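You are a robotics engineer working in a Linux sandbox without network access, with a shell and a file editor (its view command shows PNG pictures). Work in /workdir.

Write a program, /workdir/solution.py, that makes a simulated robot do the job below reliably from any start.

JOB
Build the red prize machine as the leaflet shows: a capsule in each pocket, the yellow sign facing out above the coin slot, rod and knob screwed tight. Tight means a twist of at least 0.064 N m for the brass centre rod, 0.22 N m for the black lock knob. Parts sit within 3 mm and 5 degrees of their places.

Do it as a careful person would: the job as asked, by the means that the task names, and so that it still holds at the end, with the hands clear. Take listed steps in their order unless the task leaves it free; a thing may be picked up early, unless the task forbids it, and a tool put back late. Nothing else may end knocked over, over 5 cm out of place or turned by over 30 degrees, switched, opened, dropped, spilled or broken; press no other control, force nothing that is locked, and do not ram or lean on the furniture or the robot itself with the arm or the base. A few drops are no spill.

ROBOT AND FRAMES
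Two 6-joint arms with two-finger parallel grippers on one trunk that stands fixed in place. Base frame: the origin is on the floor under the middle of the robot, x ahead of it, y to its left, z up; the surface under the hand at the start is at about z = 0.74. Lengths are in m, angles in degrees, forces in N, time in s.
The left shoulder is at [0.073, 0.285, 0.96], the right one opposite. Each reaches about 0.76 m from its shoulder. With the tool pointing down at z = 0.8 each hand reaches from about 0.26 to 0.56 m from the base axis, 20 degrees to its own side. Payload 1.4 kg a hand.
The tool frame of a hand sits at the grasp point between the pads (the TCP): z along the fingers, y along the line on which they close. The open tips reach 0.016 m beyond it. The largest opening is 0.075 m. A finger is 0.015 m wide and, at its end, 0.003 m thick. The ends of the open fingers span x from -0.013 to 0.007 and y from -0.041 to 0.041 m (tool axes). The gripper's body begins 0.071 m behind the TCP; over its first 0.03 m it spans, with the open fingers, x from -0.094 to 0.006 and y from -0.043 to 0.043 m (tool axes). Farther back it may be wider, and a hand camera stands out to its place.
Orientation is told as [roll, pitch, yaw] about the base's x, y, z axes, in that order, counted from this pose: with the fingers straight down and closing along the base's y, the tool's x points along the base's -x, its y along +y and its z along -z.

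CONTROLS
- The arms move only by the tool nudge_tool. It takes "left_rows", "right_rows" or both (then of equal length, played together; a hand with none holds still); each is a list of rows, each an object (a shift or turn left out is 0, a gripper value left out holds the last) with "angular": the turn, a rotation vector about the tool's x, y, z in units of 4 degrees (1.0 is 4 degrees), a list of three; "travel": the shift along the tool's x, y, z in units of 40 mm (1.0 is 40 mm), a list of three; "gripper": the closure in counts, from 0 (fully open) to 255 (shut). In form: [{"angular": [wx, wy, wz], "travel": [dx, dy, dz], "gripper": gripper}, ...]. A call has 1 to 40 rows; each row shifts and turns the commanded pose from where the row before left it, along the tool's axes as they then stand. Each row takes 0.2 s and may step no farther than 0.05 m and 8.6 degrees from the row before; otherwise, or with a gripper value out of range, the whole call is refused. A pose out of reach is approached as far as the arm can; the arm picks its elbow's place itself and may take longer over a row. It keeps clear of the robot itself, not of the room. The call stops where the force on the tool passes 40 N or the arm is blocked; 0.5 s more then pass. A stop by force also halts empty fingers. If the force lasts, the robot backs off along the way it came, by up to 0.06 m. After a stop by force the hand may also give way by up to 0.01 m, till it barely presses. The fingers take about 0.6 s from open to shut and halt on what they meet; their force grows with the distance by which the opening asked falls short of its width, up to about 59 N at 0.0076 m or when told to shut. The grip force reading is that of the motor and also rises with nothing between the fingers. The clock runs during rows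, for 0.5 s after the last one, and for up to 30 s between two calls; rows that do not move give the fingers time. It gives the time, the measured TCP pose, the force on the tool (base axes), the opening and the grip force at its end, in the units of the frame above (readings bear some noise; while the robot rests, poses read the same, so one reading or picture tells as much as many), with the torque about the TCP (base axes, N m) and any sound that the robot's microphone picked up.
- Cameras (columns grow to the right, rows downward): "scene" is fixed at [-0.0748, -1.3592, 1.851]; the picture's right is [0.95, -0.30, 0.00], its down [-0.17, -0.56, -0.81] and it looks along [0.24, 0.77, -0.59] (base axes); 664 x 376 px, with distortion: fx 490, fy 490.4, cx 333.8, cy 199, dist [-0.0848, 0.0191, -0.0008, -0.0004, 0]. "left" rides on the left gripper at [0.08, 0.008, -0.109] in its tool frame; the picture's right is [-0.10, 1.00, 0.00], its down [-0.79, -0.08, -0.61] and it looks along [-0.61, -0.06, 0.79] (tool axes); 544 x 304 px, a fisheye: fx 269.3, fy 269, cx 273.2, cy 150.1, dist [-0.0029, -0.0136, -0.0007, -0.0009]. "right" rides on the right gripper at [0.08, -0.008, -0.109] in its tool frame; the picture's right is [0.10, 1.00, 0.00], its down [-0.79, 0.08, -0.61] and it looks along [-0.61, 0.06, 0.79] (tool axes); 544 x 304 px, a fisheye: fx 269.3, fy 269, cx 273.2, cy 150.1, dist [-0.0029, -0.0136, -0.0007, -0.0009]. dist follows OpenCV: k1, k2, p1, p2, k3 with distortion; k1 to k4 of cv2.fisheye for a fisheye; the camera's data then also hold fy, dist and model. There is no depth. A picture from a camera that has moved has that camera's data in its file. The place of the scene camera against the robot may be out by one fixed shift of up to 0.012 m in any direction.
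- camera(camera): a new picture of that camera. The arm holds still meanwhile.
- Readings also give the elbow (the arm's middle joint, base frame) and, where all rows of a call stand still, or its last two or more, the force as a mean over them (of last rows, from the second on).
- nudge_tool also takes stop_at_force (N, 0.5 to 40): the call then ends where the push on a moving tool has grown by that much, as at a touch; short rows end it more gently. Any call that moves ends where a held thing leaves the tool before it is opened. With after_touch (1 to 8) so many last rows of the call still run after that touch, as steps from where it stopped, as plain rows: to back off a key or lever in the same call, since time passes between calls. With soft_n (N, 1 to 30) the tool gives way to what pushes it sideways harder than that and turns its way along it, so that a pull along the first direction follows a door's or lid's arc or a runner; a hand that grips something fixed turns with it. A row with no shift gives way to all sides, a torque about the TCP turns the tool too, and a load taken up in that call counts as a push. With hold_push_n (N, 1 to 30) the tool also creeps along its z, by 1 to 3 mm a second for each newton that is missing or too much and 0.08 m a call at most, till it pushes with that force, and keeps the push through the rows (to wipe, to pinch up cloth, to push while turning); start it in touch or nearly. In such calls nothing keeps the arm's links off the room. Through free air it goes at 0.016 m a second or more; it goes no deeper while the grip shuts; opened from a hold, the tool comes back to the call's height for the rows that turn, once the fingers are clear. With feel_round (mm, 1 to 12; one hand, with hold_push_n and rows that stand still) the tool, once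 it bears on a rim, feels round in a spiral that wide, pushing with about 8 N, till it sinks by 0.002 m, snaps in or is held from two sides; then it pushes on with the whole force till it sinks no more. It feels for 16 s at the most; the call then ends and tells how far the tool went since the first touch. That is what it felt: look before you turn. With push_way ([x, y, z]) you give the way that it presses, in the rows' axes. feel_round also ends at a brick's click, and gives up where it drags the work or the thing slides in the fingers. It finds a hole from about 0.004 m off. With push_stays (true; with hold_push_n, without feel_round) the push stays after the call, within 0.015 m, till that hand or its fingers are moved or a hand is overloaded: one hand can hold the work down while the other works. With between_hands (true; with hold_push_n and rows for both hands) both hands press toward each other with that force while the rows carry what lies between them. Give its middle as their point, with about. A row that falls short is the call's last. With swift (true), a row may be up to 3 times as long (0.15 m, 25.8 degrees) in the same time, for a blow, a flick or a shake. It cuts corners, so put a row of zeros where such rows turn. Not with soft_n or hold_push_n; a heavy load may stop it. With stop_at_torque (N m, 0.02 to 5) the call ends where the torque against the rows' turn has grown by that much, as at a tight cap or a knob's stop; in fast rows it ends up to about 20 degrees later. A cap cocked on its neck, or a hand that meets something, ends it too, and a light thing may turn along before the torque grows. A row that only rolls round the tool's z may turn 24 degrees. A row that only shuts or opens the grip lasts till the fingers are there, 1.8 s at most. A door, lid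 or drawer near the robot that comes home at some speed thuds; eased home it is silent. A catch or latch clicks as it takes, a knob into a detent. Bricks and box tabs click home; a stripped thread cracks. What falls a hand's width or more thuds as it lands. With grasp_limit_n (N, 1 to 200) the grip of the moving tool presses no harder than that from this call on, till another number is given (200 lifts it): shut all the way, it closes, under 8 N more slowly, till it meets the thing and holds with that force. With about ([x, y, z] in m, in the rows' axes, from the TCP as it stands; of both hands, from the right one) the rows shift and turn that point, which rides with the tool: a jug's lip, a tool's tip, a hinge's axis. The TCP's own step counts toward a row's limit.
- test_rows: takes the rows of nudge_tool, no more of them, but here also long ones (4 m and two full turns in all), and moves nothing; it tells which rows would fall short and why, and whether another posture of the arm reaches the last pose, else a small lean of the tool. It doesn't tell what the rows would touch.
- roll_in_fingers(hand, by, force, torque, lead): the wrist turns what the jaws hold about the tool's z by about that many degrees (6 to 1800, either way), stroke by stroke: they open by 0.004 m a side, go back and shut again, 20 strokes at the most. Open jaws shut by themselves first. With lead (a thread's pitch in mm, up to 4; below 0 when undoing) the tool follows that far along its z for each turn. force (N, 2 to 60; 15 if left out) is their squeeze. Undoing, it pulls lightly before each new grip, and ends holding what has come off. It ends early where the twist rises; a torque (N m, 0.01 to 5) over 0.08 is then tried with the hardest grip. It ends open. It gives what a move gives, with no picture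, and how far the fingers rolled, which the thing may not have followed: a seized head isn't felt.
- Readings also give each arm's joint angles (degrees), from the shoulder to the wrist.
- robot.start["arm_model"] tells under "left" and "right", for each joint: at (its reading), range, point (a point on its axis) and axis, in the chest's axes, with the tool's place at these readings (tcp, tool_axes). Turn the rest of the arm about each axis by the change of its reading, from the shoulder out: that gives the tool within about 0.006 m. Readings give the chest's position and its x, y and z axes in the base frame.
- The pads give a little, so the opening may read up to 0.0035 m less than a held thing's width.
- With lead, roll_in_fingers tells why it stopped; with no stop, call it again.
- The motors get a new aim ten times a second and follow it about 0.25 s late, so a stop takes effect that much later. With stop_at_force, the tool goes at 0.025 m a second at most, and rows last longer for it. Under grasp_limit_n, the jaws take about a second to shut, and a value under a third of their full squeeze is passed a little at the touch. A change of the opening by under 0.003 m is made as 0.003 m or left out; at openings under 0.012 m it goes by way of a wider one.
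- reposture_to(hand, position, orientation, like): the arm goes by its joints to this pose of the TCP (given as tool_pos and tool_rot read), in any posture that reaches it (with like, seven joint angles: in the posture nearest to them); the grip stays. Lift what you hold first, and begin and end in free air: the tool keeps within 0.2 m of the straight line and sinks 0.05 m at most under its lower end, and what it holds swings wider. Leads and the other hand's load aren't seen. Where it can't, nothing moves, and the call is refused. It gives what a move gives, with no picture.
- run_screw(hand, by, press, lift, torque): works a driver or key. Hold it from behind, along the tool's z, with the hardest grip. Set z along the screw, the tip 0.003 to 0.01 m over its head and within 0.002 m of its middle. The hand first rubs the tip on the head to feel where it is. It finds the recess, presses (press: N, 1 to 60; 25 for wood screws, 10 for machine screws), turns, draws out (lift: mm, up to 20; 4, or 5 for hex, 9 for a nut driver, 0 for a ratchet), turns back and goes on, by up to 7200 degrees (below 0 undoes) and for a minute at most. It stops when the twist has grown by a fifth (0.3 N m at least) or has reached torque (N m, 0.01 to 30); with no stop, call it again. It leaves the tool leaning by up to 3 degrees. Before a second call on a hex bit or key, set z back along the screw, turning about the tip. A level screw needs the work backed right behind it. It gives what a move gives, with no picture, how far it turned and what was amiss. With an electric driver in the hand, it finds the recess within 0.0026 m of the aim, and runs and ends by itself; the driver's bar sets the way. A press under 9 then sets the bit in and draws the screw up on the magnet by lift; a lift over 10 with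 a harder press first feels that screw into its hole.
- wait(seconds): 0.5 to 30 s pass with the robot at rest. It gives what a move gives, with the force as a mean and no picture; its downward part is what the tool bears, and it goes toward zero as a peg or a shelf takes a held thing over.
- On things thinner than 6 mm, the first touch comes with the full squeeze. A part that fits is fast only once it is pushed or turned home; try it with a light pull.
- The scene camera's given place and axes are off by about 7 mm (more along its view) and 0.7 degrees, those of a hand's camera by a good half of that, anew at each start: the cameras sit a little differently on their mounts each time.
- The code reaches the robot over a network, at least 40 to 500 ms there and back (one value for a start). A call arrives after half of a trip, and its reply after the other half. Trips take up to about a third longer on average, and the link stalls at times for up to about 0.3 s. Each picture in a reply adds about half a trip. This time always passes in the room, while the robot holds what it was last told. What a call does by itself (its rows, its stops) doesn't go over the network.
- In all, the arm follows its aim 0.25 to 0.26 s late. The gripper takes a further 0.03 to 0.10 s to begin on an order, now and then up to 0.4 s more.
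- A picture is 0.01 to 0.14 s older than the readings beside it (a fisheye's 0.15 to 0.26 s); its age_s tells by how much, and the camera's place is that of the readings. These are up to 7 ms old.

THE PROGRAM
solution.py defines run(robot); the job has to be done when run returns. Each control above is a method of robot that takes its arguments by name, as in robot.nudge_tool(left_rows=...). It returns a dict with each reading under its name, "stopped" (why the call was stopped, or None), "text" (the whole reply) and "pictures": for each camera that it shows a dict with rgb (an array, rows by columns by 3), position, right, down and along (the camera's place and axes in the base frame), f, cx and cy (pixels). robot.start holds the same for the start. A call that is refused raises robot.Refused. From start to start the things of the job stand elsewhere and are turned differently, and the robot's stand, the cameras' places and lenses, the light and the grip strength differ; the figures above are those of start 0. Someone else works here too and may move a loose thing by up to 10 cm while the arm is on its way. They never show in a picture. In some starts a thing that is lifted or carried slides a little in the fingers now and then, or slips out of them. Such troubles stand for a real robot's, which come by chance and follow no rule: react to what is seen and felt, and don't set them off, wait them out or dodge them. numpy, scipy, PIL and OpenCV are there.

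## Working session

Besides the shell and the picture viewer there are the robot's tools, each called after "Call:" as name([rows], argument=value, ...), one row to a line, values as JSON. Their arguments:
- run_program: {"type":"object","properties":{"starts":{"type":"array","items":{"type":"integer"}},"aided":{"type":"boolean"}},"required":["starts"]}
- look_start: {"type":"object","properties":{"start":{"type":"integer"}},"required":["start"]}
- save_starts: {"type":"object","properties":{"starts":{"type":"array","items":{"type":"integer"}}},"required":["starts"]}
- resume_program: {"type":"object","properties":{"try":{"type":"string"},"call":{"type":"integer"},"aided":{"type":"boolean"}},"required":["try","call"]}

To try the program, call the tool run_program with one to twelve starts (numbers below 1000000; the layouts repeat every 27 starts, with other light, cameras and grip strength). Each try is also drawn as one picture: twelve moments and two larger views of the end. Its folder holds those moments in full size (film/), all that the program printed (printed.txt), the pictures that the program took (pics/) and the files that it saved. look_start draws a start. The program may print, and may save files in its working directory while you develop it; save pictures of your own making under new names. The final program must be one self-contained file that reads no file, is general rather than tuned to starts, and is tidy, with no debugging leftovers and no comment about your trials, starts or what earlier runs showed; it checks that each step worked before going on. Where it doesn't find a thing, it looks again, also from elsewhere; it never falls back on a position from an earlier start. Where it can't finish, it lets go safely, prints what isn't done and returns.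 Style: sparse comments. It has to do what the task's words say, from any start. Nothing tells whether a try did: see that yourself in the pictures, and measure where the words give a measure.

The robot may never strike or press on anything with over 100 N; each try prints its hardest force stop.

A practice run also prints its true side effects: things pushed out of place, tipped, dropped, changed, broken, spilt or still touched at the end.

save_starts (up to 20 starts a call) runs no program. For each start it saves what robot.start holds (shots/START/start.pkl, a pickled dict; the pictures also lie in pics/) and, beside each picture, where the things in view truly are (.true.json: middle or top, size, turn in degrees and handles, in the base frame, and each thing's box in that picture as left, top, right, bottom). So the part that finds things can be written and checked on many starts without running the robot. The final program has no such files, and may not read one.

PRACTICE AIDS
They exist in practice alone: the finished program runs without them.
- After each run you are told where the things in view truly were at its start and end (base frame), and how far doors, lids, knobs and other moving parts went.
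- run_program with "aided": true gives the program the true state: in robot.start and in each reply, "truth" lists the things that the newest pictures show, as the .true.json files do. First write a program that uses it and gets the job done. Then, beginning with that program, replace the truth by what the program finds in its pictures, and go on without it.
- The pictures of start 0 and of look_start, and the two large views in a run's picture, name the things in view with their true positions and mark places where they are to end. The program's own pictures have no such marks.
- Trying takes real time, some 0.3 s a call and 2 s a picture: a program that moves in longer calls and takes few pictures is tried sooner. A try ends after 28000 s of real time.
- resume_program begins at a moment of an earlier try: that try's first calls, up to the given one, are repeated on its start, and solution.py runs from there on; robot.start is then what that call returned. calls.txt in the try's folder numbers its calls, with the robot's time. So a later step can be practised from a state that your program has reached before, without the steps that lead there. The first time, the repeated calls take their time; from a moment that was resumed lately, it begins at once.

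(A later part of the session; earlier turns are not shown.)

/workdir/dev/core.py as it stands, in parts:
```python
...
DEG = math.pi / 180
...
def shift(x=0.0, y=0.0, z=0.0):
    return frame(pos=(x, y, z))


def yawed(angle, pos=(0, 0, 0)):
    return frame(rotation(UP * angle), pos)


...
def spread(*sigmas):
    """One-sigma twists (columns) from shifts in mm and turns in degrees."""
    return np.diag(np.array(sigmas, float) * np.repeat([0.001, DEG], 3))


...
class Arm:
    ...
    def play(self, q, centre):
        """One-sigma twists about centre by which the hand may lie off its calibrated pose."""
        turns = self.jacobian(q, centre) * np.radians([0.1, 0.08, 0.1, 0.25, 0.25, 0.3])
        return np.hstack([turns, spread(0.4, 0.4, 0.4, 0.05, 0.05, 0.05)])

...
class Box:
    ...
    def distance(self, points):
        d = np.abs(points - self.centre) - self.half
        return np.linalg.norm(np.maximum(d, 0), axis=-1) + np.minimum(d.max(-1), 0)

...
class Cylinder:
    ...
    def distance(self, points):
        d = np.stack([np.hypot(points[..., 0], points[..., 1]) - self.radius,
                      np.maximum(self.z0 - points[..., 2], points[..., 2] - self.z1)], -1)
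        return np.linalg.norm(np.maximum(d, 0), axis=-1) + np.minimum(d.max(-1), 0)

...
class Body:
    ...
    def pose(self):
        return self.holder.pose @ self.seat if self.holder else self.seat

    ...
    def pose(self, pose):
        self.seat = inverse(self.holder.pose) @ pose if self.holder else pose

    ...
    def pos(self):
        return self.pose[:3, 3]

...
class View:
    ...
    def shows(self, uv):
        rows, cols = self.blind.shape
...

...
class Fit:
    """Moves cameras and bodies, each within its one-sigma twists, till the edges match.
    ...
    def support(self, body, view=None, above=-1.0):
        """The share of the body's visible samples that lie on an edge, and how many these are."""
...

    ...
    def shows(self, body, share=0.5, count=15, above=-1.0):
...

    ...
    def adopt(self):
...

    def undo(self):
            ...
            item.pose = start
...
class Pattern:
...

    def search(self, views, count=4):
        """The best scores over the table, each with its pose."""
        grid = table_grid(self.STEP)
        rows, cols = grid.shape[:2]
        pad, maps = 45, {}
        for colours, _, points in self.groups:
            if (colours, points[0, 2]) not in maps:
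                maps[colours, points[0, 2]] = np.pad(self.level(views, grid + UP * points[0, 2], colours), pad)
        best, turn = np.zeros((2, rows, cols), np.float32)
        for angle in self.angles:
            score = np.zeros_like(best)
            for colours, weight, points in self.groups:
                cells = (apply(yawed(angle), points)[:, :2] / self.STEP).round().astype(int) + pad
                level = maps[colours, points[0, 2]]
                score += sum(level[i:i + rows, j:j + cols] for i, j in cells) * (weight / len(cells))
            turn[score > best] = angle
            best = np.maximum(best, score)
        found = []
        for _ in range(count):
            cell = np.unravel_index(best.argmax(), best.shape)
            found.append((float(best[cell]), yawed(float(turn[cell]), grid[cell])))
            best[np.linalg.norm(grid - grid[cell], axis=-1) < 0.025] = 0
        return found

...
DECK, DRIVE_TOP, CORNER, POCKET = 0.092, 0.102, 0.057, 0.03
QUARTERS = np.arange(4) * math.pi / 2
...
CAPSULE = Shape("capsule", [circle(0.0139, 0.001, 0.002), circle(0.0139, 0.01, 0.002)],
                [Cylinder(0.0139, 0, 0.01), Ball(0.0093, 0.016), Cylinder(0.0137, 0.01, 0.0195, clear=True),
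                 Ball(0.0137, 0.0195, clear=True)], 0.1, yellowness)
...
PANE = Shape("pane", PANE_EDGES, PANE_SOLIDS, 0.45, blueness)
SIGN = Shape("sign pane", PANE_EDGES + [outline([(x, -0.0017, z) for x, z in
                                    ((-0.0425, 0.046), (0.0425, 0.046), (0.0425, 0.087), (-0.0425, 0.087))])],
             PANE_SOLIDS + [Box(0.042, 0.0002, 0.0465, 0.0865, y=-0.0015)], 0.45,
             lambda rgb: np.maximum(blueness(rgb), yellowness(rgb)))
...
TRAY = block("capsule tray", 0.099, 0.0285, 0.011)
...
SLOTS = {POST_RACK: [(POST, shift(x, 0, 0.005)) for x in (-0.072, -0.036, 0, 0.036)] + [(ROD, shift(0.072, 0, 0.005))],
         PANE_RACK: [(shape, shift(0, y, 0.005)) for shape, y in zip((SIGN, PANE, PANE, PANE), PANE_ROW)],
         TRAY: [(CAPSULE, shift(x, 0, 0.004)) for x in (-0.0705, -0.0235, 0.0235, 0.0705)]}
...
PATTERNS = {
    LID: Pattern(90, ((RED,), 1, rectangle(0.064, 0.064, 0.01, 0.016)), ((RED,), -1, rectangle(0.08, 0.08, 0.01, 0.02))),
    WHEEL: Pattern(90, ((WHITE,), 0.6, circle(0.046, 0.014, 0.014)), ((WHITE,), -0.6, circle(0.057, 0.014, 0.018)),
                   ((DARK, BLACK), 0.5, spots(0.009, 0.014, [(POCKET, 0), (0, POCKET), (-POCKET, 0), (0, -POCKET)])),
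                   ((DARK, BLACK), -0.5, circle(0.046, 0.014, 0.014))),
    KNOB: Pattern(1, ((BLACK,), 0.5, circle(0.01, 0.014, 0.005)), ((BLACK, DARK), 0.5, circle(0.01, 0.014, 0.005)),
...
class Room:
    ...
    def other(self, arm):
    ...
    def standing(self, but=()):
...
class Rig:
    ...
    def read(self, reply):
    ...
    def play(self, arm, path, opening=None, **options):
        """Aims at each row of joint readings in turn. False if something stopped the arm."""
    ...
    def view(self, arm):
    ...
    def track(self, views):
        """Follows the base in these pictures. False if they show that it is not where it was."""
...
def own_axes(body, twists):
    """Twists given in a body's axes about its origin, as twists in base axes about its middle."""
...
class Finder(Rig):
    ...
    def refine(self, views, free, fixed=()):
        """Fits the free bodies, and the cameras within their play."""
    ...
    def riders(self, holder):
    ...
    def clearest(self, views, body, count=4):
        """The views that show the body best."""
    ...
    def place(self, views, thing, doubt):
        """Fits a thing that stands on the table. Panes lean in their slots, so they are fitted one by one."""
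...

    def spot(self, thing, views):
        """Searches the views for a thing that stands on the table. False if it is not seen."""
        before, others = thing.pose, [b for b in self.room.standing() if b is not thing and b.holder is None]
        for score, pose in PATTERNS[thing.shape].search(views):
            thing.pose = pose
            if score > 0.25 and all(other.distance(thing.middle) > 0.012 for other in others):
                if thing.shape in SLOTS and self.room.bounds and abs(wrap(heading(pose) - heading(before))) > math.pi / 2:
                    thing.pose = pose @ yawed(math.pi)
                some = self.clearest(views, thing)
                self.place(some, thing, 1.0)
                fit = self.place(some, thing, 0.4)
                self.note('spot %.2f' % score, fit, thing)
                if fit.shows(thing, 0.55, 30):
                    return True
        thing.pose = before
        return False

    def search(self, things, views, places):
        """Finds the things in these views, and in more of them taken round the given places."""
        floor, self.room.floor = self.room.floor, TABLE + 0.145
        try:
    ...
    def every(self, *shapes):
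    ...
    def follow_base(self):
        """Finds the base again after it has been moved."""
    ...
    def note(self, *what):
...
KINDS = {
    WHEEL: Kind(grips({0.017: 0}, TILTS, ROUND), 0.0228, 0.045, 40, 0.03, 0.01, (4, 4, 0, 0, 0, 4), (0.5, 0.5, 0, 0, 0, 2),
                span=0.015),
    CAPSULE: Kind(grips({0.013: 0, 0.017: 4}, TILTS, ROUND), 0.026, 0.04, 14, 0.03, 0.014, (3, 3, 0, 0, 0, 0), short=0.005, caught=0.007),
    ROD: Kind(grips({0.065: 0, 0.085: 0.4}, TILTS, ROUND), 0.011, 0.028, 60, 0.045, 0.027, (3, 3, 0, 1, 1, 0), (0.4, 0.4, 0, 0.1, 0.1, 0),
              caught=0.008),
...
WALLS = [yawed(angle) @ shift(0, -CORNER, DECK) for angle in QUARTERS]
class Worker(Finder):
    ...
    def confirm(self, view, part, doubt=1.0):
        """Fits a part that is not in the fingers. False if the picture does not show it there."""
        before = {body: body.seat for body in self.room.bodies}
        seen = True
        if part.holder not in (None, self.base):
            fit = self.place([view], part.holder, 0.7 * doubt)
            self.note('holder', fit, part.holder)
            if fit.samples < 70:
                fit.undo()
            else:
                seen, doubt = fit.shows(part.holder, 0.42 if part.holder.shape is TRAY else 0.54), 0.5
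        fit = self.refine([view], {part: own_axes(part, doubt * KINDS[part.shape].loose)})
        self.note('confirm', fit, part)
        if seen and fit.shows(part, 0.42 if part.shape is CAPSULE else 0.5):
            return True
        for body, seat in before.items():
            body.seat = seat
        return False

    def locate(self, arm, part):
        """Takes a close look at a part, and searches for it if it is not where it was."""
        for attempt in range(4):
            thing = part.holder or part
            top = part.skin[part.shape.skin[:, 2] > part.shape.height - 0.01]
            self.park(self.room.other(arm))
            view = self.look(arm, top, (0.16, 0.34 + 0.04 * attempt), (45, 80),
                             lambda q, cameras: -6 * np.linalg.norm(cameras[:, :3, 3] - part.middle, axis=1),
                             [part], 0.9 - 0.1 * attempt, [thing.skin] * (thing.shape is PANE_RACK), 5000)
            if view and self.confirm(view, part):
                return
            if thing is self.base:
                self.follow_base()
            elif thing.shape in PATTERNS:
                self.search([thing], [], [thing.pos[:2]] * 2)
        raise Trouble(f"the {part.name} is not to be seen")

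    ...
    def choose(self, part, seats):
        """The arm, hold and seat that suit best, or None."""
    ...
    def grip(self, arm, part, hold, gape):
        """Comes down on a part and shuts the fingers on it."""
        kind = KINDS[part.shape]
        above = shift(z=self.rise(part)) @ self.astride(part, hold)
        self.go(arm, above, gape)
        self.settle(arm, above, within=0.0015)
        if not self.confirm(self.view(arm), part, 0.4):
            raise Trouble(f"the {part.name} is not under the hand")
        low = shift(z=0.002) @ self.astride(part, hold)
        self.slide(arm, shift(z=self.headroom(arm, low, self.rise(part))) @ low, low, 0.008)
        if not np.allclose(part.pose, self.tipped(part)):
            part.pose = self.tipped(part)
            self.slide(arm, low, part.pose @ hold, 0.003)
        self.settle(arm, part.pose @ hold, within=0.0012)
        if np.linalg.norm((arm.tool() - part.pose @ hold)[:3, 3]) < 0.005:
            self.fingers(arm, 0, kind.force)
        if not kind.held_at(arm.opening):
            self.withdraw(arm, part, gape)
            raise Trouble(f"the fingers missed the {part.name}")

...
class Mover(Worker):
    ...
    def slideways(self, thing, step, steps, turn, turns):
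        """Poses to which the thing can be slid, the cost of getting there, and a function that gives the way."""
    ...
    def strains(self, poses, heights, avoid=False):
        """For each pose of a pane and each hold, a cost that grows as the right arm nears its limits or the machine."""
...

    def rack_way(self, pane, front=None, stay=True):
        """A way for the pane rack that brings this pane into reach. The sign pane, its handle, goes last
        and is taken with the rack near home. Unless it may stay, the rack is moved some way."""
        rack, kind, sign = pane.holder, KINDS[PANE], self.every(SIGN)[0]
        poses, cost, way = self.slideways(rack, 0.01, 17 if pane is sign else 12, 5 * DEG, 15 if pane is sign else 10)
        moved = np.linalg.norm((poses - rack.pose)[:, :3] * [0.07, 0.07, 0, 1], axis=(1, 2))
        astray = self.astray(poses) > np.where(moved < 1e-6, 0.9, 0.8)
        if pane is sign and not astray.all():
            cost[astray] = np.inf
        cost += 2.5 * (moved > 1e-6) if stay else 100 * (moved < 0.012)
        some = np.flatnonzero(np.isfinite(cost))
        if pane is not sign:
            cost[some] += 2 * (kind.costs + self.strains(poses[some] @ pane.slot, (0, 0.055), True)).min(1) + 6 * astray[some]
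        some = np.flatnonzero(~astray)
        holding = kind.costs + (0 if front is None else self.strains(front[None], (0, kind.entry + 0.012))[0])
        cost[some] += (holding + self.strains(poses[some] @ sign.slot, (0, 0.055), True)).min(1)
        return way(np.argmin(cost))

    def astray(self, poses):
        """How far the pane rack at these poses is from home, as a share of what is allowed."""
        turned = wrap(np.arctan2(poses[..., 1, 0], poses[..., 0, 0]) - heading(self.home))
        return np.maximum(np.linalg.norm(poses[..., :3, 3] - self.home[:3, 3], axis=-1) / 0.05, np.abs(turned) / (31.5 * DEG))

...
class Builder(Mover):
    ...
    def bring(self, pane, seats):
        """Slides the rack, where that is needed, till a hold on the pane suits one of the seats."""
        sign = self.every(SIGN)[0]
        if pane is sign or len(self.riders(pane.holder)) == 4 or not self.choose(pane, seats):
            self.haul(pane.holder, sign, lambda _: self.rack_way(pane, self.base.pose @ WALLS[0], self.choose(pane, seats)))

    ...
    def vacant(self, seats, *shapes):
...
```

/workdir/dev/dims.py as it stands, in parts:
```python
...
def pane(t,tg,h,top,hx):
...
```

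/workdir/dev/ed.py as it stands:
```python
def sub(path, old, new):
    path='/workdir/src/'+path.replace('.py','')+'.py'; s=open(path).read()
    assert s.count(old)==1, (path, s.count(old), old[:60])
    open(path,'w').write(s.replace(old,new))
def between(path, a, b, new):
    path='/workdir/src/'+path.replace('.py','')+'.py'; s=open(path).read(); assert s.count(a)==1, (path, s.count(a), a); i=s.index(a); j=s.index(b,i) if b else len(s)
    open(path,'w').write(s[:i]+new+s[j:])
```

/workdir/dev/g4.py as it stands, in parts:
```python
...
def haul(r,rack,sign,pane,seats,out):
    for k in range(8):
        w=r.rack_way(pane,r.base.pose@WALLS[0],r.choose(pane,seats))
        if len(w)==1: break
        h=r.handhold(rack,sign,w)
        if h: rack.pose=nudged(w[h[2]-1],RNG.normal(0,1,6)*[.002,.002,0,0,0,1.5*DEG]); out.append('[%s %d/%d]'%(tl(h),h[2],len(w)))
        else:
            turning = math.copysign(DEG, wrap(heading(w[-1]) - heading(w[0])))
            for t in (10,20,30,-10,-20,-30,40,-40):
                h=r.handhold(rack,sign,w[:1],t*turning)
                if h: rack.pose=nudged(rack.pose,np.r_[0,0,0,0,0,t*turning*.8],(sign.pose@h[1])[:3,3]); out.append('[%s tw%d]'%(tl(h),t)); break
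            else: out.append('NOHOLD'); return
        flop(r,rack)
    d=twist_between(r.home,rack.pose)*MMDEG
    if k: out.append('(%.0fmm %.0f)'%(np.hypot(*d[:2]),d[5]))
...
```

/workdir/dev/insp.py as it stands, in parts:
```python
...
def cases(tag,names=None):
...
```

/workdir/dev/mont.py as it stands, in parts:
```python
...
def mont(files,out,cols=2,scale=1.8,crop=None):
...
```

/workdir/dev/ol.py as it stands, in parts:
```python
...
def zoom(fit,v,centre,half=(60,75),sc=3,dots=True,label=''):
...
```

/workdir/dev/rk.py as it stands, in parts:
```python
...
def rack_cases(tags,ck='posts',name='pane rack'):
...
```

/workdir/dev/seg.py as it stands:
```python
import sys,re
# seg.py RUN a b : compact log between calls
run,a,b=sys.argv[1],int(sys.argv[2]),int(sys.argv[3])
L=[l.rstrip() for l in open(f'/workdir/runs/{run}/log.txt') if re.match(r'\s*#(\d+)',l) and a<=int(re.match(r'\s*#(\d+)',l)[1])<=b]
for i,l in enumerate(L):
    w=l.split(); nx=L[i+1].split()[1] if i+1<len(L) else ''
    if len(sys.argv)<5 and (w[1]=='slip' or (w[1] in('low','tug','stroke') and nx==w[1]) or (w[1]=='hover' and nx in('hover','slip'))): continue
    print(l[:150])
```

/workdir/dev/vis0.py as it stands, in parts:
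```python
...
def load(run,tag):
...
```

View /tmp/a.jpg

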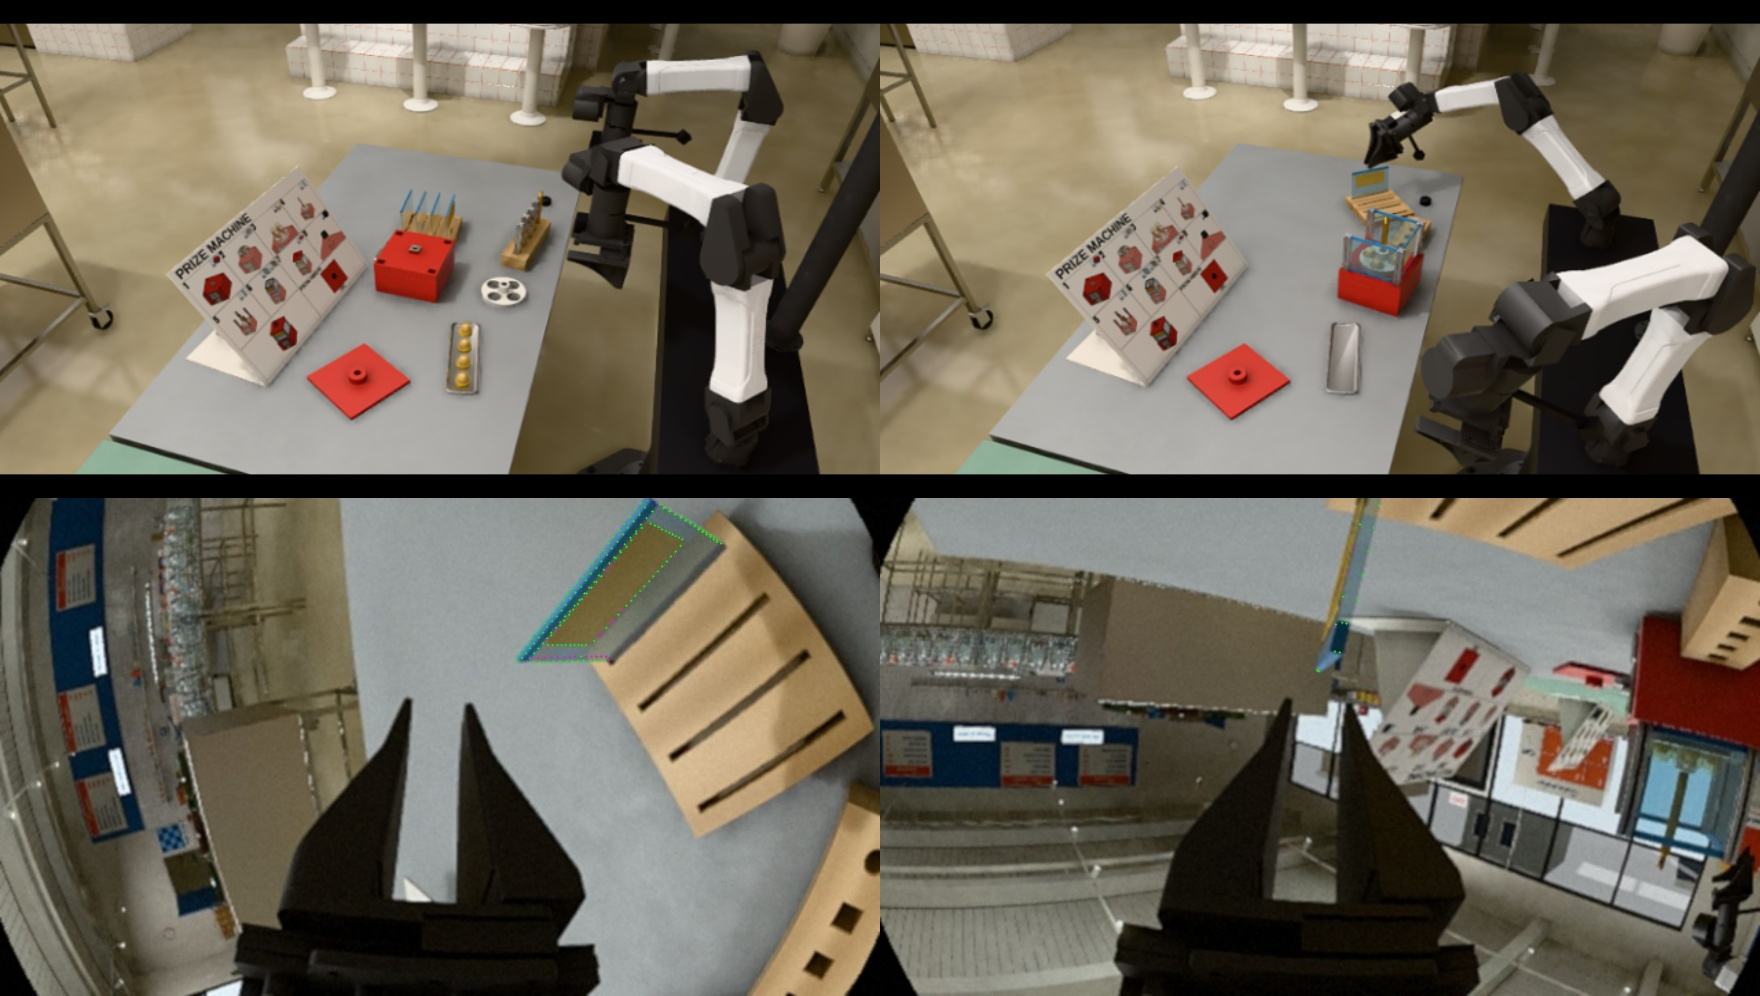

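```bash
cd /workdir && for s in 77 78 85; do echo == $s; grep -B7 -A3 "trouble" runs/032_start$s/log.txt | grep -v " low \| wide " | cut -c1-110; done; grep -h "confirm capsule" runs/032_*/log.txt runs/031_*/log.txt | awk '{print $4}' | sort -n | head -40 | tr '\n' ' '
```

```text
== 77
[ck wheel call 148 t=340 cpu=41]
#151 holder capsule tray 0.55/313
#151 confirm capsule 0.44/51 err 0.2 0.5 -0.6 tilt 0
#151 fetch capsule left tilt 10
#154 holder capsule tray 0.53/322
#154 confirm capsule 0.41/47 err 2.5 0.1 -0.6 tilt 0
#154 trouble the capsule is not under the hand
#156 holder capsule tray 0.47/270
#156 confirm capsule 0.38/44 err -1.2 1.3 -0.6 tilt 0
#160 spot 0.98 capsule tray 0.40/244 0.48/312
--
#164 spot 0.99 capsule tray 0.40/243 0.46/287 0.49/305 0.49/318
#164 spot 0.74 capsule tray 0.33/205 0.34/215 0.38/243 0.37/224
#164 spot 0.74 capsule tray 0.34/209 0.38/243 0.35/217 0.35/200
#164 spot 0.51 capsule tray 0.27/146 0.30/174 0.28/149 0.31/152
#177 spot 0.98 capsule tray 0.45/279 0.45/277 0.51/330 0.48/296
#177 spot 0.73 capsule tray 0.37/241 0.35/218 0.35/215 0.36/206
#177 spot 0.73 capsule tray 0.33/204 0.34/219 0.38/248 0.37/224
#177 trouble the capsule tray is not to be seen
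#180 holder capsule tray 0.52/326
#180 confirm capsule 0.47/55 err -1.9 -0.4 -0.6 tilt 0
#180 fetch capsule left tilt 10
== 78
#263 holder capsule tray 0.56/127
#263 confirm capsule 0.34/39 err -1.7 3.0 -0.6 tilt 0
#267 spot 0.31 capsule tray 0.43/57 0.55/59
#286 spot 0.47 capsule tray 0.36/67
#286 spot 0.45 capsule tray 0.42/65
#286 spot 0.44 capsule tray 0.53/65
#286 trouble the capsule tray is not to be seen
#289 holder capsule tray 0.71/123 err 1.3 2.6 -1.5 tilt 0
#289 confirm capsule 0.64/78 err 1.4 1.4 -0.6 tilt 0
#289 fetch capsule left tilt 10
== 85
#127 spot 0.74 capsule tray 0.51/268 0.44/228 0.48/248 0.46/235
#127 spot 0.74 capsule tray 0.34/176 0.36/189 0.34/176 0.34/173
#127 spot 0.50 capsule tray 0.35/181 0.33/172 0.31/159 0.34/174
#127 spot 0.49 capsule tray 0.23/115 0.25/125 0.23/121 0.24/119
#142 spot 0.74 capsule tray 0.46/242 0.48/249 0.54/281 0.46/239
#142 spot 0.73 capsule tray 0.35/179 0.37/192 0.36/184 0.36/187
#142 spot 0.50 capsule tray 0.13/35 0.15/39 0.11/24
#142 trouble the capsule tray is not to be seen
#145 holder capsule tray 0.70/214
#145 confirm capsule 0.57/70 err 0.8 -1.0 -0.6 tilt 0
#145 fetch capsule left tilt 10
0.34/39 0.38/44 0.41/47 0.41/51 0.42/48 0.43/48 0.43/49 0.44/49 0.44/51 0.46/53 0.47/53 0.47/54 0.47/54 0.47/54 0.47/55 0.48/55 0.48/58 0.48/60 0.49/57 0.49/57 0.50/56 0.50/57 0.50/57 0.50/58 0.51/54 0.51/58 0.51/59 0.51/60 0.52/59 0.52/60 0.52/63 0.53/60 0.53/60 0.53/60 0.53/61 0.53/61 0.53/61 0.53/65 0.54/59 0.54/61 
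```

```bash
cd /workdir && grep -h "spot.*capsule tray" runs/03[12]_*/log.txt | awk 'substr($1,2)+0<70' | cut -c1-80; cat > /tmp/t10.py <<'EOF'
exec(open('/workdir/dev/rk.py').read())
ims=[]
for run,rig,tray,vs in rack_cases(['032_start77','032_start85','032_start78'],'wheel','capsule tray'):
    for n,v in vs:
        fit=rig.place([v],tray,.7)
        for c in rig.riders(tray): rig.refine([v],{c:own_axes(c,.5*KINDS[CAPSULE].loose)}); fit.adopt()
        fit=Fit([v],[tray]+rig.riders(tray),{},rig.room.bodies)
        print(run,n,['%.2f'%(t.sure.mean()/.85) for t in fit.traces])
        ims.append(zoom(fit,v,tray.middle,(100,55),4,label=f'{run} {n}'))
mont(ims,'/tmp/a.jpg',2,1)
EOF
python3 /tmp/t10.py
```

```text
#50 spot 0.91 capsule tray 0.73/468 0.80/471 0.74/466 0.66/427
#53 spot 0.86 capsule tray 0.86/469 0.77/376 0.62/326 0.71/419
#50 spot 0.92 capsule tray 0.69/448 0.54/265 0.70/419 0.73/418
#50 spot 0.86 capsule tray 0.72/450 0.62/295 0.62/392 0.79/463
#59 spot 0.94 capsule tray 0.71/376 0.58/358 0.67/392 0.76/445
#49 spot 0.70 capsule tray 0.81/421 0.72/454 0.70/438 0.77/465
#49 spot 0.94 capsule tray 0.79/480 0.81/526 0.76/470 0.88/255
#51 spot 0.76 capsule tray 0.82/513 0.73/472 0.76/473 0.89/440
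#55 spot 0.92 capsule tray 0.58/378 0.67/414 0.64/365 0.65/327
#51 spot 0.85 capsule tray 0.78/485 0.68/411 0.80/506 0.74/447
#50 spot 0.82 capsule tray 0.80/519 0.78/479 0.79/501 0.70/446
#51 spot 0.95 capsule tray 0.55/350 0.73/383 0.57/340 0.65/280
#50 spot 0.83 capsule tray 0.51/329 0.55/329 0.61/363 0.59/349
#54 spot 0.76 capsule tray 0.65/415 0.67/405 0.58/298 0.60/261
#54 spot 0.90 capsule tray 0.81/528 0.81/524 0.75/350 0.78/473
#52 spot 0.85 capsule tray 0.68/422 0.78/422 0.67/362 0.78/442
#58 spot 0.82 capsule tray 0.58/372 0.74/327 0.64/362 0.68/417
#54 spot 0.86 capsule tray 0.59/381 0.76/471 0.57/285 0.51/326
#51 spot 0.87 capsule tray 0.82/523 0.71/454 0.79/496 0.66/414
#50 spot 0.87 capsule tray 0.69/429 0.62/400 0.68/443 0.82/310
#49 spot 0.89 capsule tray 0.80/485 0.81/339 0.79/502 0.77/367
#52 spot 0.90 capsule tray 0.74/472 0.65/397 0.71/425 0.67/372
#54 spot 0.73 capsule tray 0.68/423 0.81/495 0.83/524 0.85/460
#53 spot 0.80 capsule tray 0.73/454 0.81/500 0.65/423 0.71/415
032_start77 151 ['0.73', '0.41', '0.52', '0.56', '0.59']
032_start77 154 ['0.68', '0.39', '0.44', '0.51', '0.61']
032_start78 179 ['0.80', '0.69', '0.53']
032_start78 182 ['0.74', '0.59', '0.49', '0.57', '0.52']
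032_start85 92 ['0.73', '0.51', '0.58', '0.45', '0.46']
032_start85 96 ['0.60', '0.41', '0.33', '0.32', '0.59']
```

View /tmp/a.jpg

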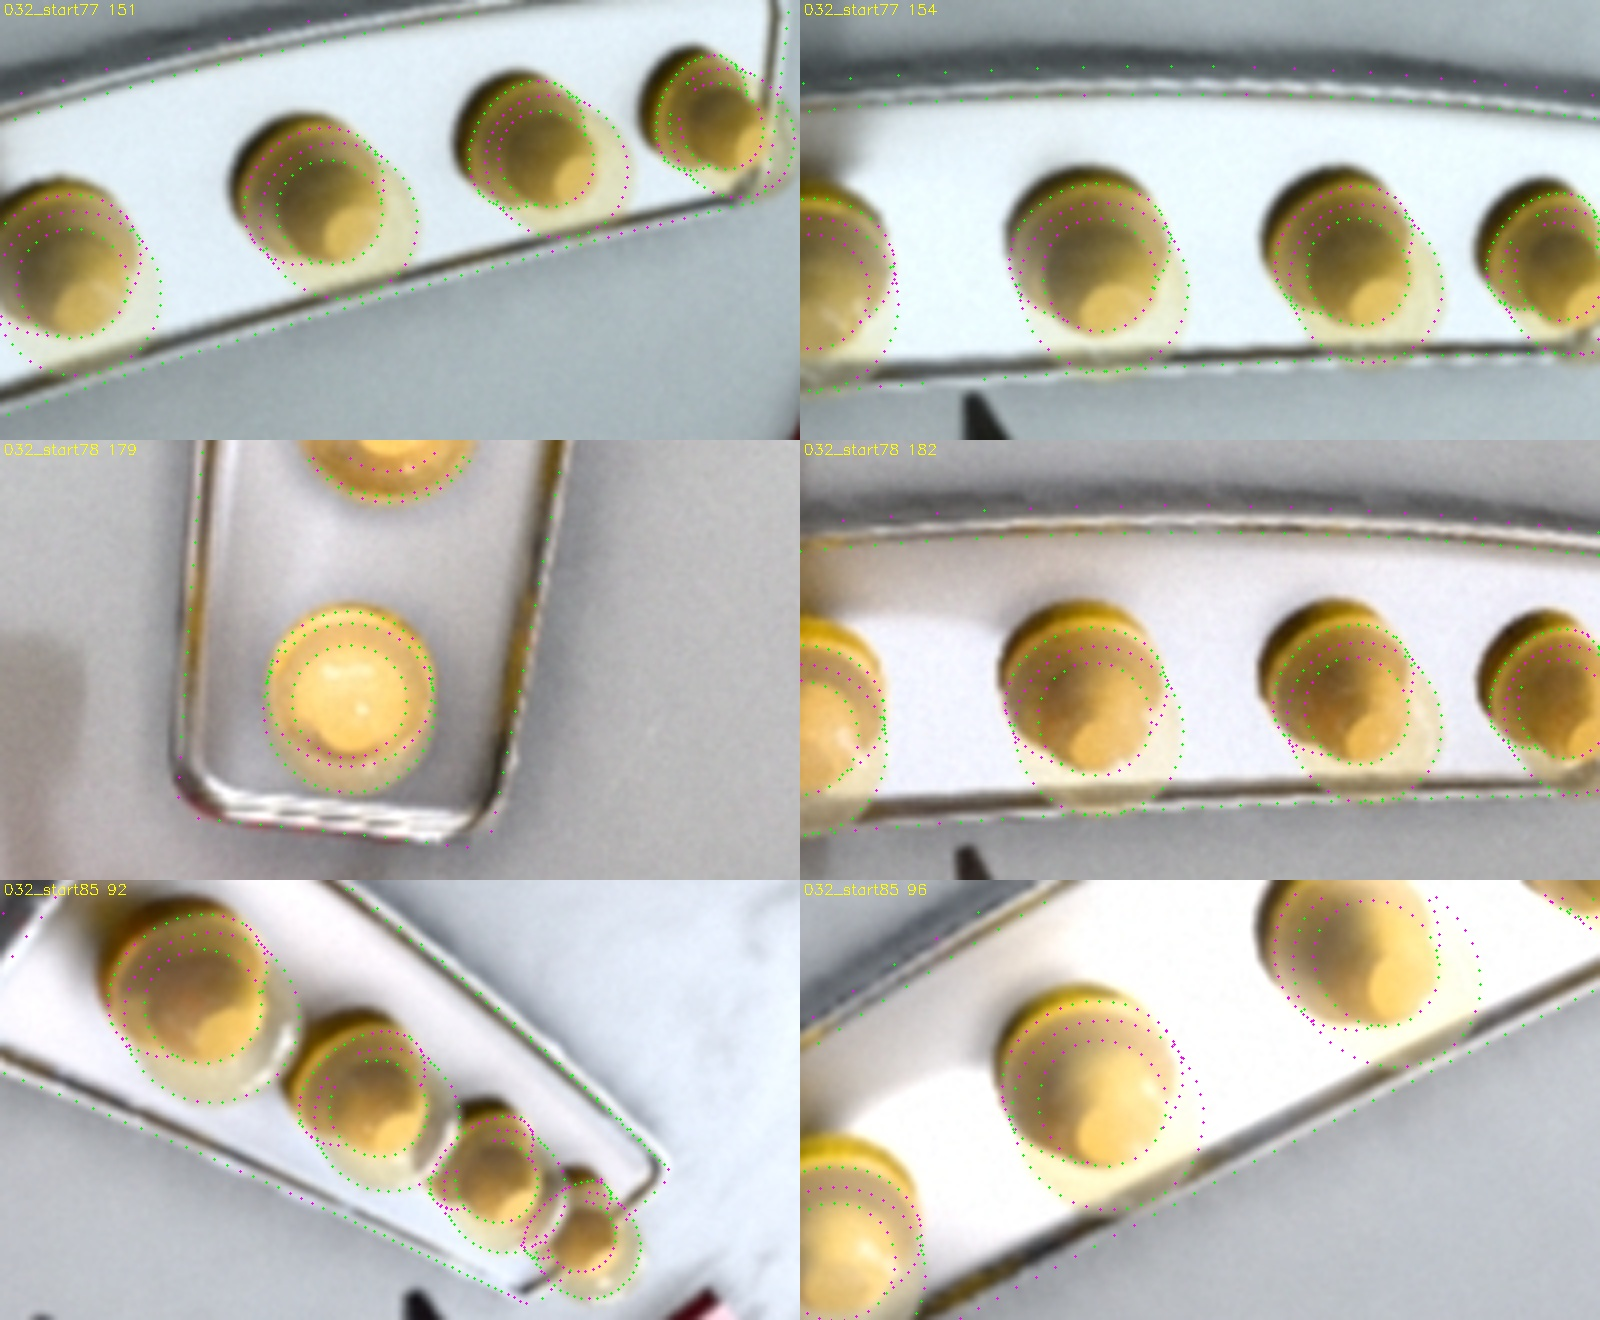

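```bash
cd /workdir && cat > /tmp/t11.py <<'EOF'
exec(open('/workdir/dev/rk.py').read())
G=[];B=[]
for run,n,rig,part,views,w in cases('032',('capsule',)):
    rig.track(views); seat=part.seat
    f=lambda: rig.refine(views,{part:own_axes(part,spread(1,1,1.5,.5,.5,1))},[rig.base])
    fit=f(); G.append(fit.support(part)[0]); fit.undo()
    for s in rig.vacant([yawed(a)@shift(POCKET,0,DECK) for a in QUARTERS],CAPSULE):
        part.seat=s; fit=f(); B.append(fit.support(part)[0]); fit.undo()
print('seated',np.percentile(G,[0,5,25,50]),'empty pocket',np.percentile(B,[50,90,97,100]))
G=[];B=[]
for run,rig,tray,vs in rack_cases(['032'],'wheel','capsule tray'):
    for n,v in vs:
        f0=rig.place([v],tray,.7)
        for c in rig.riders(tray):
            s=c.seat
            for d in (0,0.018,-0.018,0.035):
                c.seat=shift(0,d)@s; fit=rig.refine([v],{c:own_axes(c,.5*KINDS[CAPSULE].loose)})
                if fit.samples>40: (B if d else G).append(fit.support(c)[0])
                fit.undo()
            c.seat=s
print('in tray',np.percentile(G,[0,5,25,50]),'off',np.percentile(B,[50,90,97,100]))
EOF
python3 /tmp/t11.py
```

```text
seated [0.51 0.53 0.58 0.63] empty pocket [0.29 0.47 0.51 0.55]
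in tray [0.34 0.44 0.56 0.6 ] off [0.13 0.22 0.26 0.35]
```

```bash
cd /workdir && cat > /tmp/e6.py <<'EOF'
exec(open('/workdir/dev/ed.py').read())
sub('h_work','''False if the picture does not show it there."""
        before =''','''False if it is not there, None if too little of its place is in view."""
        before =''')
sub('h_work','fit.shows(part.holder, 0.42 if part.holder.shape is TRAY else 0.54), 0.5','fit.shows(part.holder, 0.36 if part.holder.shape is TRAY else 0.54), 0.5')
sub('h_work','''fit.shows(part, 0.42 if part.shape is CAPSULE else 0.5):
            return True
        for body, seat in before.items():
            body.seat = seat
        return False
''','''fit.shows(part, 0.33 if part.shape is CAPSULE else 0.5):
            return True
        for body, seat in before.items():
            body.seat = seat
        return None if seen and fit.samples < 30 else False
''')
sub('h_work','if not self.confirm(self.view(arm), part, 0.4):','if self.confirm(self.view(arm), part, 0.4) is False:')
sub('h_work','''            if thing is self.base:
                self.follow_base()
            elif thing.shape in PATTERNS:
                self.search([thing], [], [thing.pos[:2]] * 2)
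''','''            if thing is self.base:
                self.follow_base()
            elif thing.shape in PATTERNS and (attempt or thing is part):
                self.search([thing], [], [thing.pos[:2]] * 2)
''')
between('g_find','    def spot(','    def search(','''    def spot(self, thing, views):
        """Searches the views for a thing that stands on the table. False if it is not seen."""
        before, others = thing.pose, [b for b in self.room.standing() if b is not thing and b.holder is None]
        poses, found = [pose for score, pose in PATTERNS[thing.shape].search(views) if score > 0.25], []
        if self.room.bounds and thing.shape in SLOTS:
            poses = [before] + [pose @ yawed(math.pi * (pose[:3, 0] @ before[:3, 0] < 0)) for pose in poses]
        for thing.pose in poses:
            if all(other.distance(thing.middle) > 0.012 for other in others):
                some = self.clearest(views, thing)
                self.place(some, thing, 1.0)
                fit = self.place(some, thing, 0.4)
                self.note('spot', fit, thing)
                if fit.shows(thing, 0.62, 30):
                    return True
                if fit.shows(thing, 0.43 if thing.shape is TRAY else 0.55, 30):
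                    found.append((fit.support(thing)[0], thing.pose))
        thing.pose = max(found, key=lambda entry: entry[0])[1] if found else before
        return bool(found)

''')
between('i_move','    def rack_way(','    def astray(','''    def rack_way(self, pane, front=None, toll=2.5):
        """A way for the pane rack that brings this pane into reach; toll is the cost of moving it at all.
        The sign pane, its handle, goes last and is taken with the rack back near home."""
        rack, kind, sign = pane.holder, KINDS[PANE], self.every(SIGN)[0]
        poses, cost, way = self.slideways(rack, 0.01, 17 if pane is sign else 12, 5 * DEG, 15 if pane is sign else 10)
        moved = np.linalg.norm((poses - rack.pose)[:, :3] * [0.07, 0.07, 0, 1], axis=(1, 2))
        away = self.astray(poses)
        astray = away > np.where(moved < 1e-6, 0.9, 0.8)
        cost += toll * (moved > 1e-6) if toll else 100 * (moved < 0.012)
        if pane is sign:
            cost += astray * (200 + 20 * away)
        else:
            cost += astray * (5 + 0.5 * away + 4 * np.maximum(away - 2.8, 0))
            cost += 2 * (kind.costs + self.strains(poses @ pane.slot, (0, 0.055), True)).min(1)
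        some = np.flatnonzero(~astray)
        holding = kind.costs + (0 if front is None else self.strains(front[None], (0, kind.entry + 0.012))[0])
        cost[some] += (holding + self.strains(poses[some] @ sign.slot, (0, 0.055), True)).min(1)
        return way(np.argmin(cost))

''')
sub('j_job','''            self.haul(pane.holder, sign, lambda _: self.rack_way(pane, self.base.pose @ WALLS[0], self.choose(pane, seats)))''',
'''            self.haul(pane.holder, sign, lambda tries: self.rack_way(
                pane, self.base.pose @ WALLS[0], (2.5 + 0.5 * tries) * bool(self.choose(pane, seats))))''')
EOF
python3 /tmp/e6.py; sed -i 's/r.base.pose@WALLS\[0\],r.choose(pane,seats))/r.base.pose@WALLS[0],(2.5+.5*k)*bool(r.choose(pane,seats)))/' dev/g4.py; (python3 dev/g4.py 0 1 2 3 4 5 6 7 8 9 10 11 12 > /tmp/g4a.txt 2>&1 & python3 dev/g4.py 13 14 15 16 17 18 19 20 21 22 23 24 25 26 > /tmp/g4b.txt 2>&1; wait); cat /tmp/g4a.txt /tmp/g4b.txt | sed 's/base.*|/|/'
```

```text
0 | [10 6/6] (36mm -24) 20 30 30 s20
1 | [20 6/6] (27mm -25) 30 30 30 s30
2 | [50 11/11] (103mm 50) 30 30 30 [30 10/10] (37mm 20) s30
3 | [30 6/6] (35mm -25) 40 40 30 s30
4 | [10 6/6] (38mm -24) 20 20 30 s40
5 | [50 tw10] [60 12/12] (116mm 60) 30 20 30 [30 9/9] (36mm 23) s30
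6 | [40 6/6] (35mm -24) 50 40 30 s30
7 | 30 30 40 s40
8 | [60 tw10] [70 13/13] (170mm 57) 30 30 40 [40 11/11] (38mm 22) s40
9 | 20 20 30 s30
10 | [40 6/6] (28mm -24) 50 40 40 s30
11 | [20 tw10] [50 13/13] (126mm -57) 20 20 30 [10 16/16] (39mm 17) s30
12 | [70 tw20] [60 tw10] [60 2/12] [50 12/12] (152mm 78) 30 30 40 [50 11/12] [50 2/2] (35mm 25) s60
13 | [50 tw10] [60 11/11] (108mm 59) 30 30 30 [40 8/8] (32mm 24) s40
14 | 20 30 30 s20
15 | [60 3/12] [20 12/12] (106mm 60) 30 30 50 [10 17/17] (37mm -15) s50
16 | [10 6/6] (33mm 26) 20 20 40 s30
17 | [40 tw10] [20 tw10] [40 10/12] (104mm -54) 30 20 30 [10 14/16] (45mm 14) s40
18 | [30 6/6] (27mm -24) 40 30 40 s30
19 | 20 20 30 s30
20 | 20 30 30 s20
21 | [10 5/5] (43mm 19) 30 30 50 s50
22 | [30 6/6] (31mm -25) 40 30 30 s40
23 | 30 30 40 s20
24 | [10 6/6] (32mm 26) 30 20 40 s30
25 | [10 6/6] (29mm -24) 40 30 20 s30
26 | [10 6/6] (33mm 23) 40 30 20 s30
```

```bash
cd /workdir && python3 dev/tugs.py base 032 | cut -c1-200; python3 dev/seg.py 032_start77 52 76 v | cut -c1-150 | tail -22; python3 - <<'EOF'
import pickle,numpy as np
np.set_printoptions(precision=1,suppress=True)
for s,a,b in ((77,58,75),(78,62,85),(79,62,90)):
    P=pickle.load(open(f'/workdir/runs/032_start{s}/play.pkl','rb'))
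    print(s,' '.join('%.1f'%(p[-1]*1e3) for p in P if a<=p[0]<=b))
EOF
```

```text
032_start77 #52 l10: n13 p0.73 z-7/-1 j6 | #79 l10: n14 p0.67 z-6/-3 j8
032_start78 #56 l10: n19 p0.73 z-6/-2 j7 | #89 l10: n29 p0.70 z-4/-1 j7
032_start79 #56 r20: n25 p0.95 z-7/-3 j7 | #94 r10: n11 p0.77 z-4/-2 j5
032_start82 #54 r10: n32 p0.74 z-8/-2 j7
032_start87 #53 r10: n14 p0.84 z-7/-2 j7
032_start90 #52 l10: n35 p0.74 z-8/-2 j7
032_start93 #71 r50: n48 p1.30 z-12/-5 j17
032_start95 #54 r10: n22 p0.83 z-6/-3 j7
032_start96 #56 l20: n21 p1.22 z-16/-2 j20
032_start99 #55 r20: n33 p0.77 z-8/-2 j8
#52 confirm base 0.92/132 err 0.0 0.0 0.0 tilt 0
#52 drag base left tilt 10: 10 of 10
#56 confirm base 0.87/144 err -0.0 0.0 0.0 tilt 0
#60 tug 0.49 6.4 1 0.0 0.0 -1.4 0.2 0.7 0.0
#61 tug 0.54 4.0 2 0.0 -0.0 -1.3 -0.1 -0.1 -0.0
#62 tug 0.59 4.1 2 -0.0 0.0 -2.1 -0.1 -0.0 -0.0
#63 tug 0.64 4.1 2 -0.0 0.0 -2.4 -0.0 0.0 -0.0
#64 tug 0.67 4.8 2 -0.0 -0.0 -1.8 -0.2 -0.4 -0.0
#65 tug 0.70 4.6 2 -0.0 0.0 -3.1 -0.0 -0.1 0.0
#66 tug 0.73 4.9 3 -0.0 -0.0 -3.0 -0.1 -0.1 -0.0
#67 tug 0.73 5.8 3 0.0 0.0 -3.6 -0.0 0.2 0.0
#68 tug 0.74 5.6 4 0.0 -0.0 -3.8 0.1 -0.1 0.0
#69 tug 0.75 5.7 4 0.0 0.0 -4.5 0.1 -0.0 -0.0
#70 tug 0.75 5.8 5 0.0 0.0 -5.9 0.2 0.0 -0.0
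#71 tug 0.77 5.3 5 0.0 -0.0 -6.4 0.3 0.1 -0.0
#72 tug 0.79 5.1 6 0.0 0.0 -6.6 0.3 -0.0 -0.0
  #73 nudge_tool stopped in row 2 (left hand): the held thing left the tool
77 42.0 22.0 22.0 22.0 22.0 22.0 22.0 22.0 22.0 22.0 22.0 22.0 22.0 22.0 22.0 0.0 0.0 41.8
78 42.2 22.0 22.0 22.0 22.0 22.0 22.0 22.0 22.0 22.0 22.0 22.0 22.0 22.0 22.0 22.0 22.0 22.0 22.0 22.0 22.0 0.0 0.0 42.2
79 21.9 21.9 21.9 21.9 21.9 21.9 21.9 21.9 21.9 21.9 21.9 21.9 21.9 21.9 21.9 21.9 21.9 21.9 21.8 21.7 21.7 21.8 21.8 21.7 21.8 21.8 0.0 0.0 42.0
```

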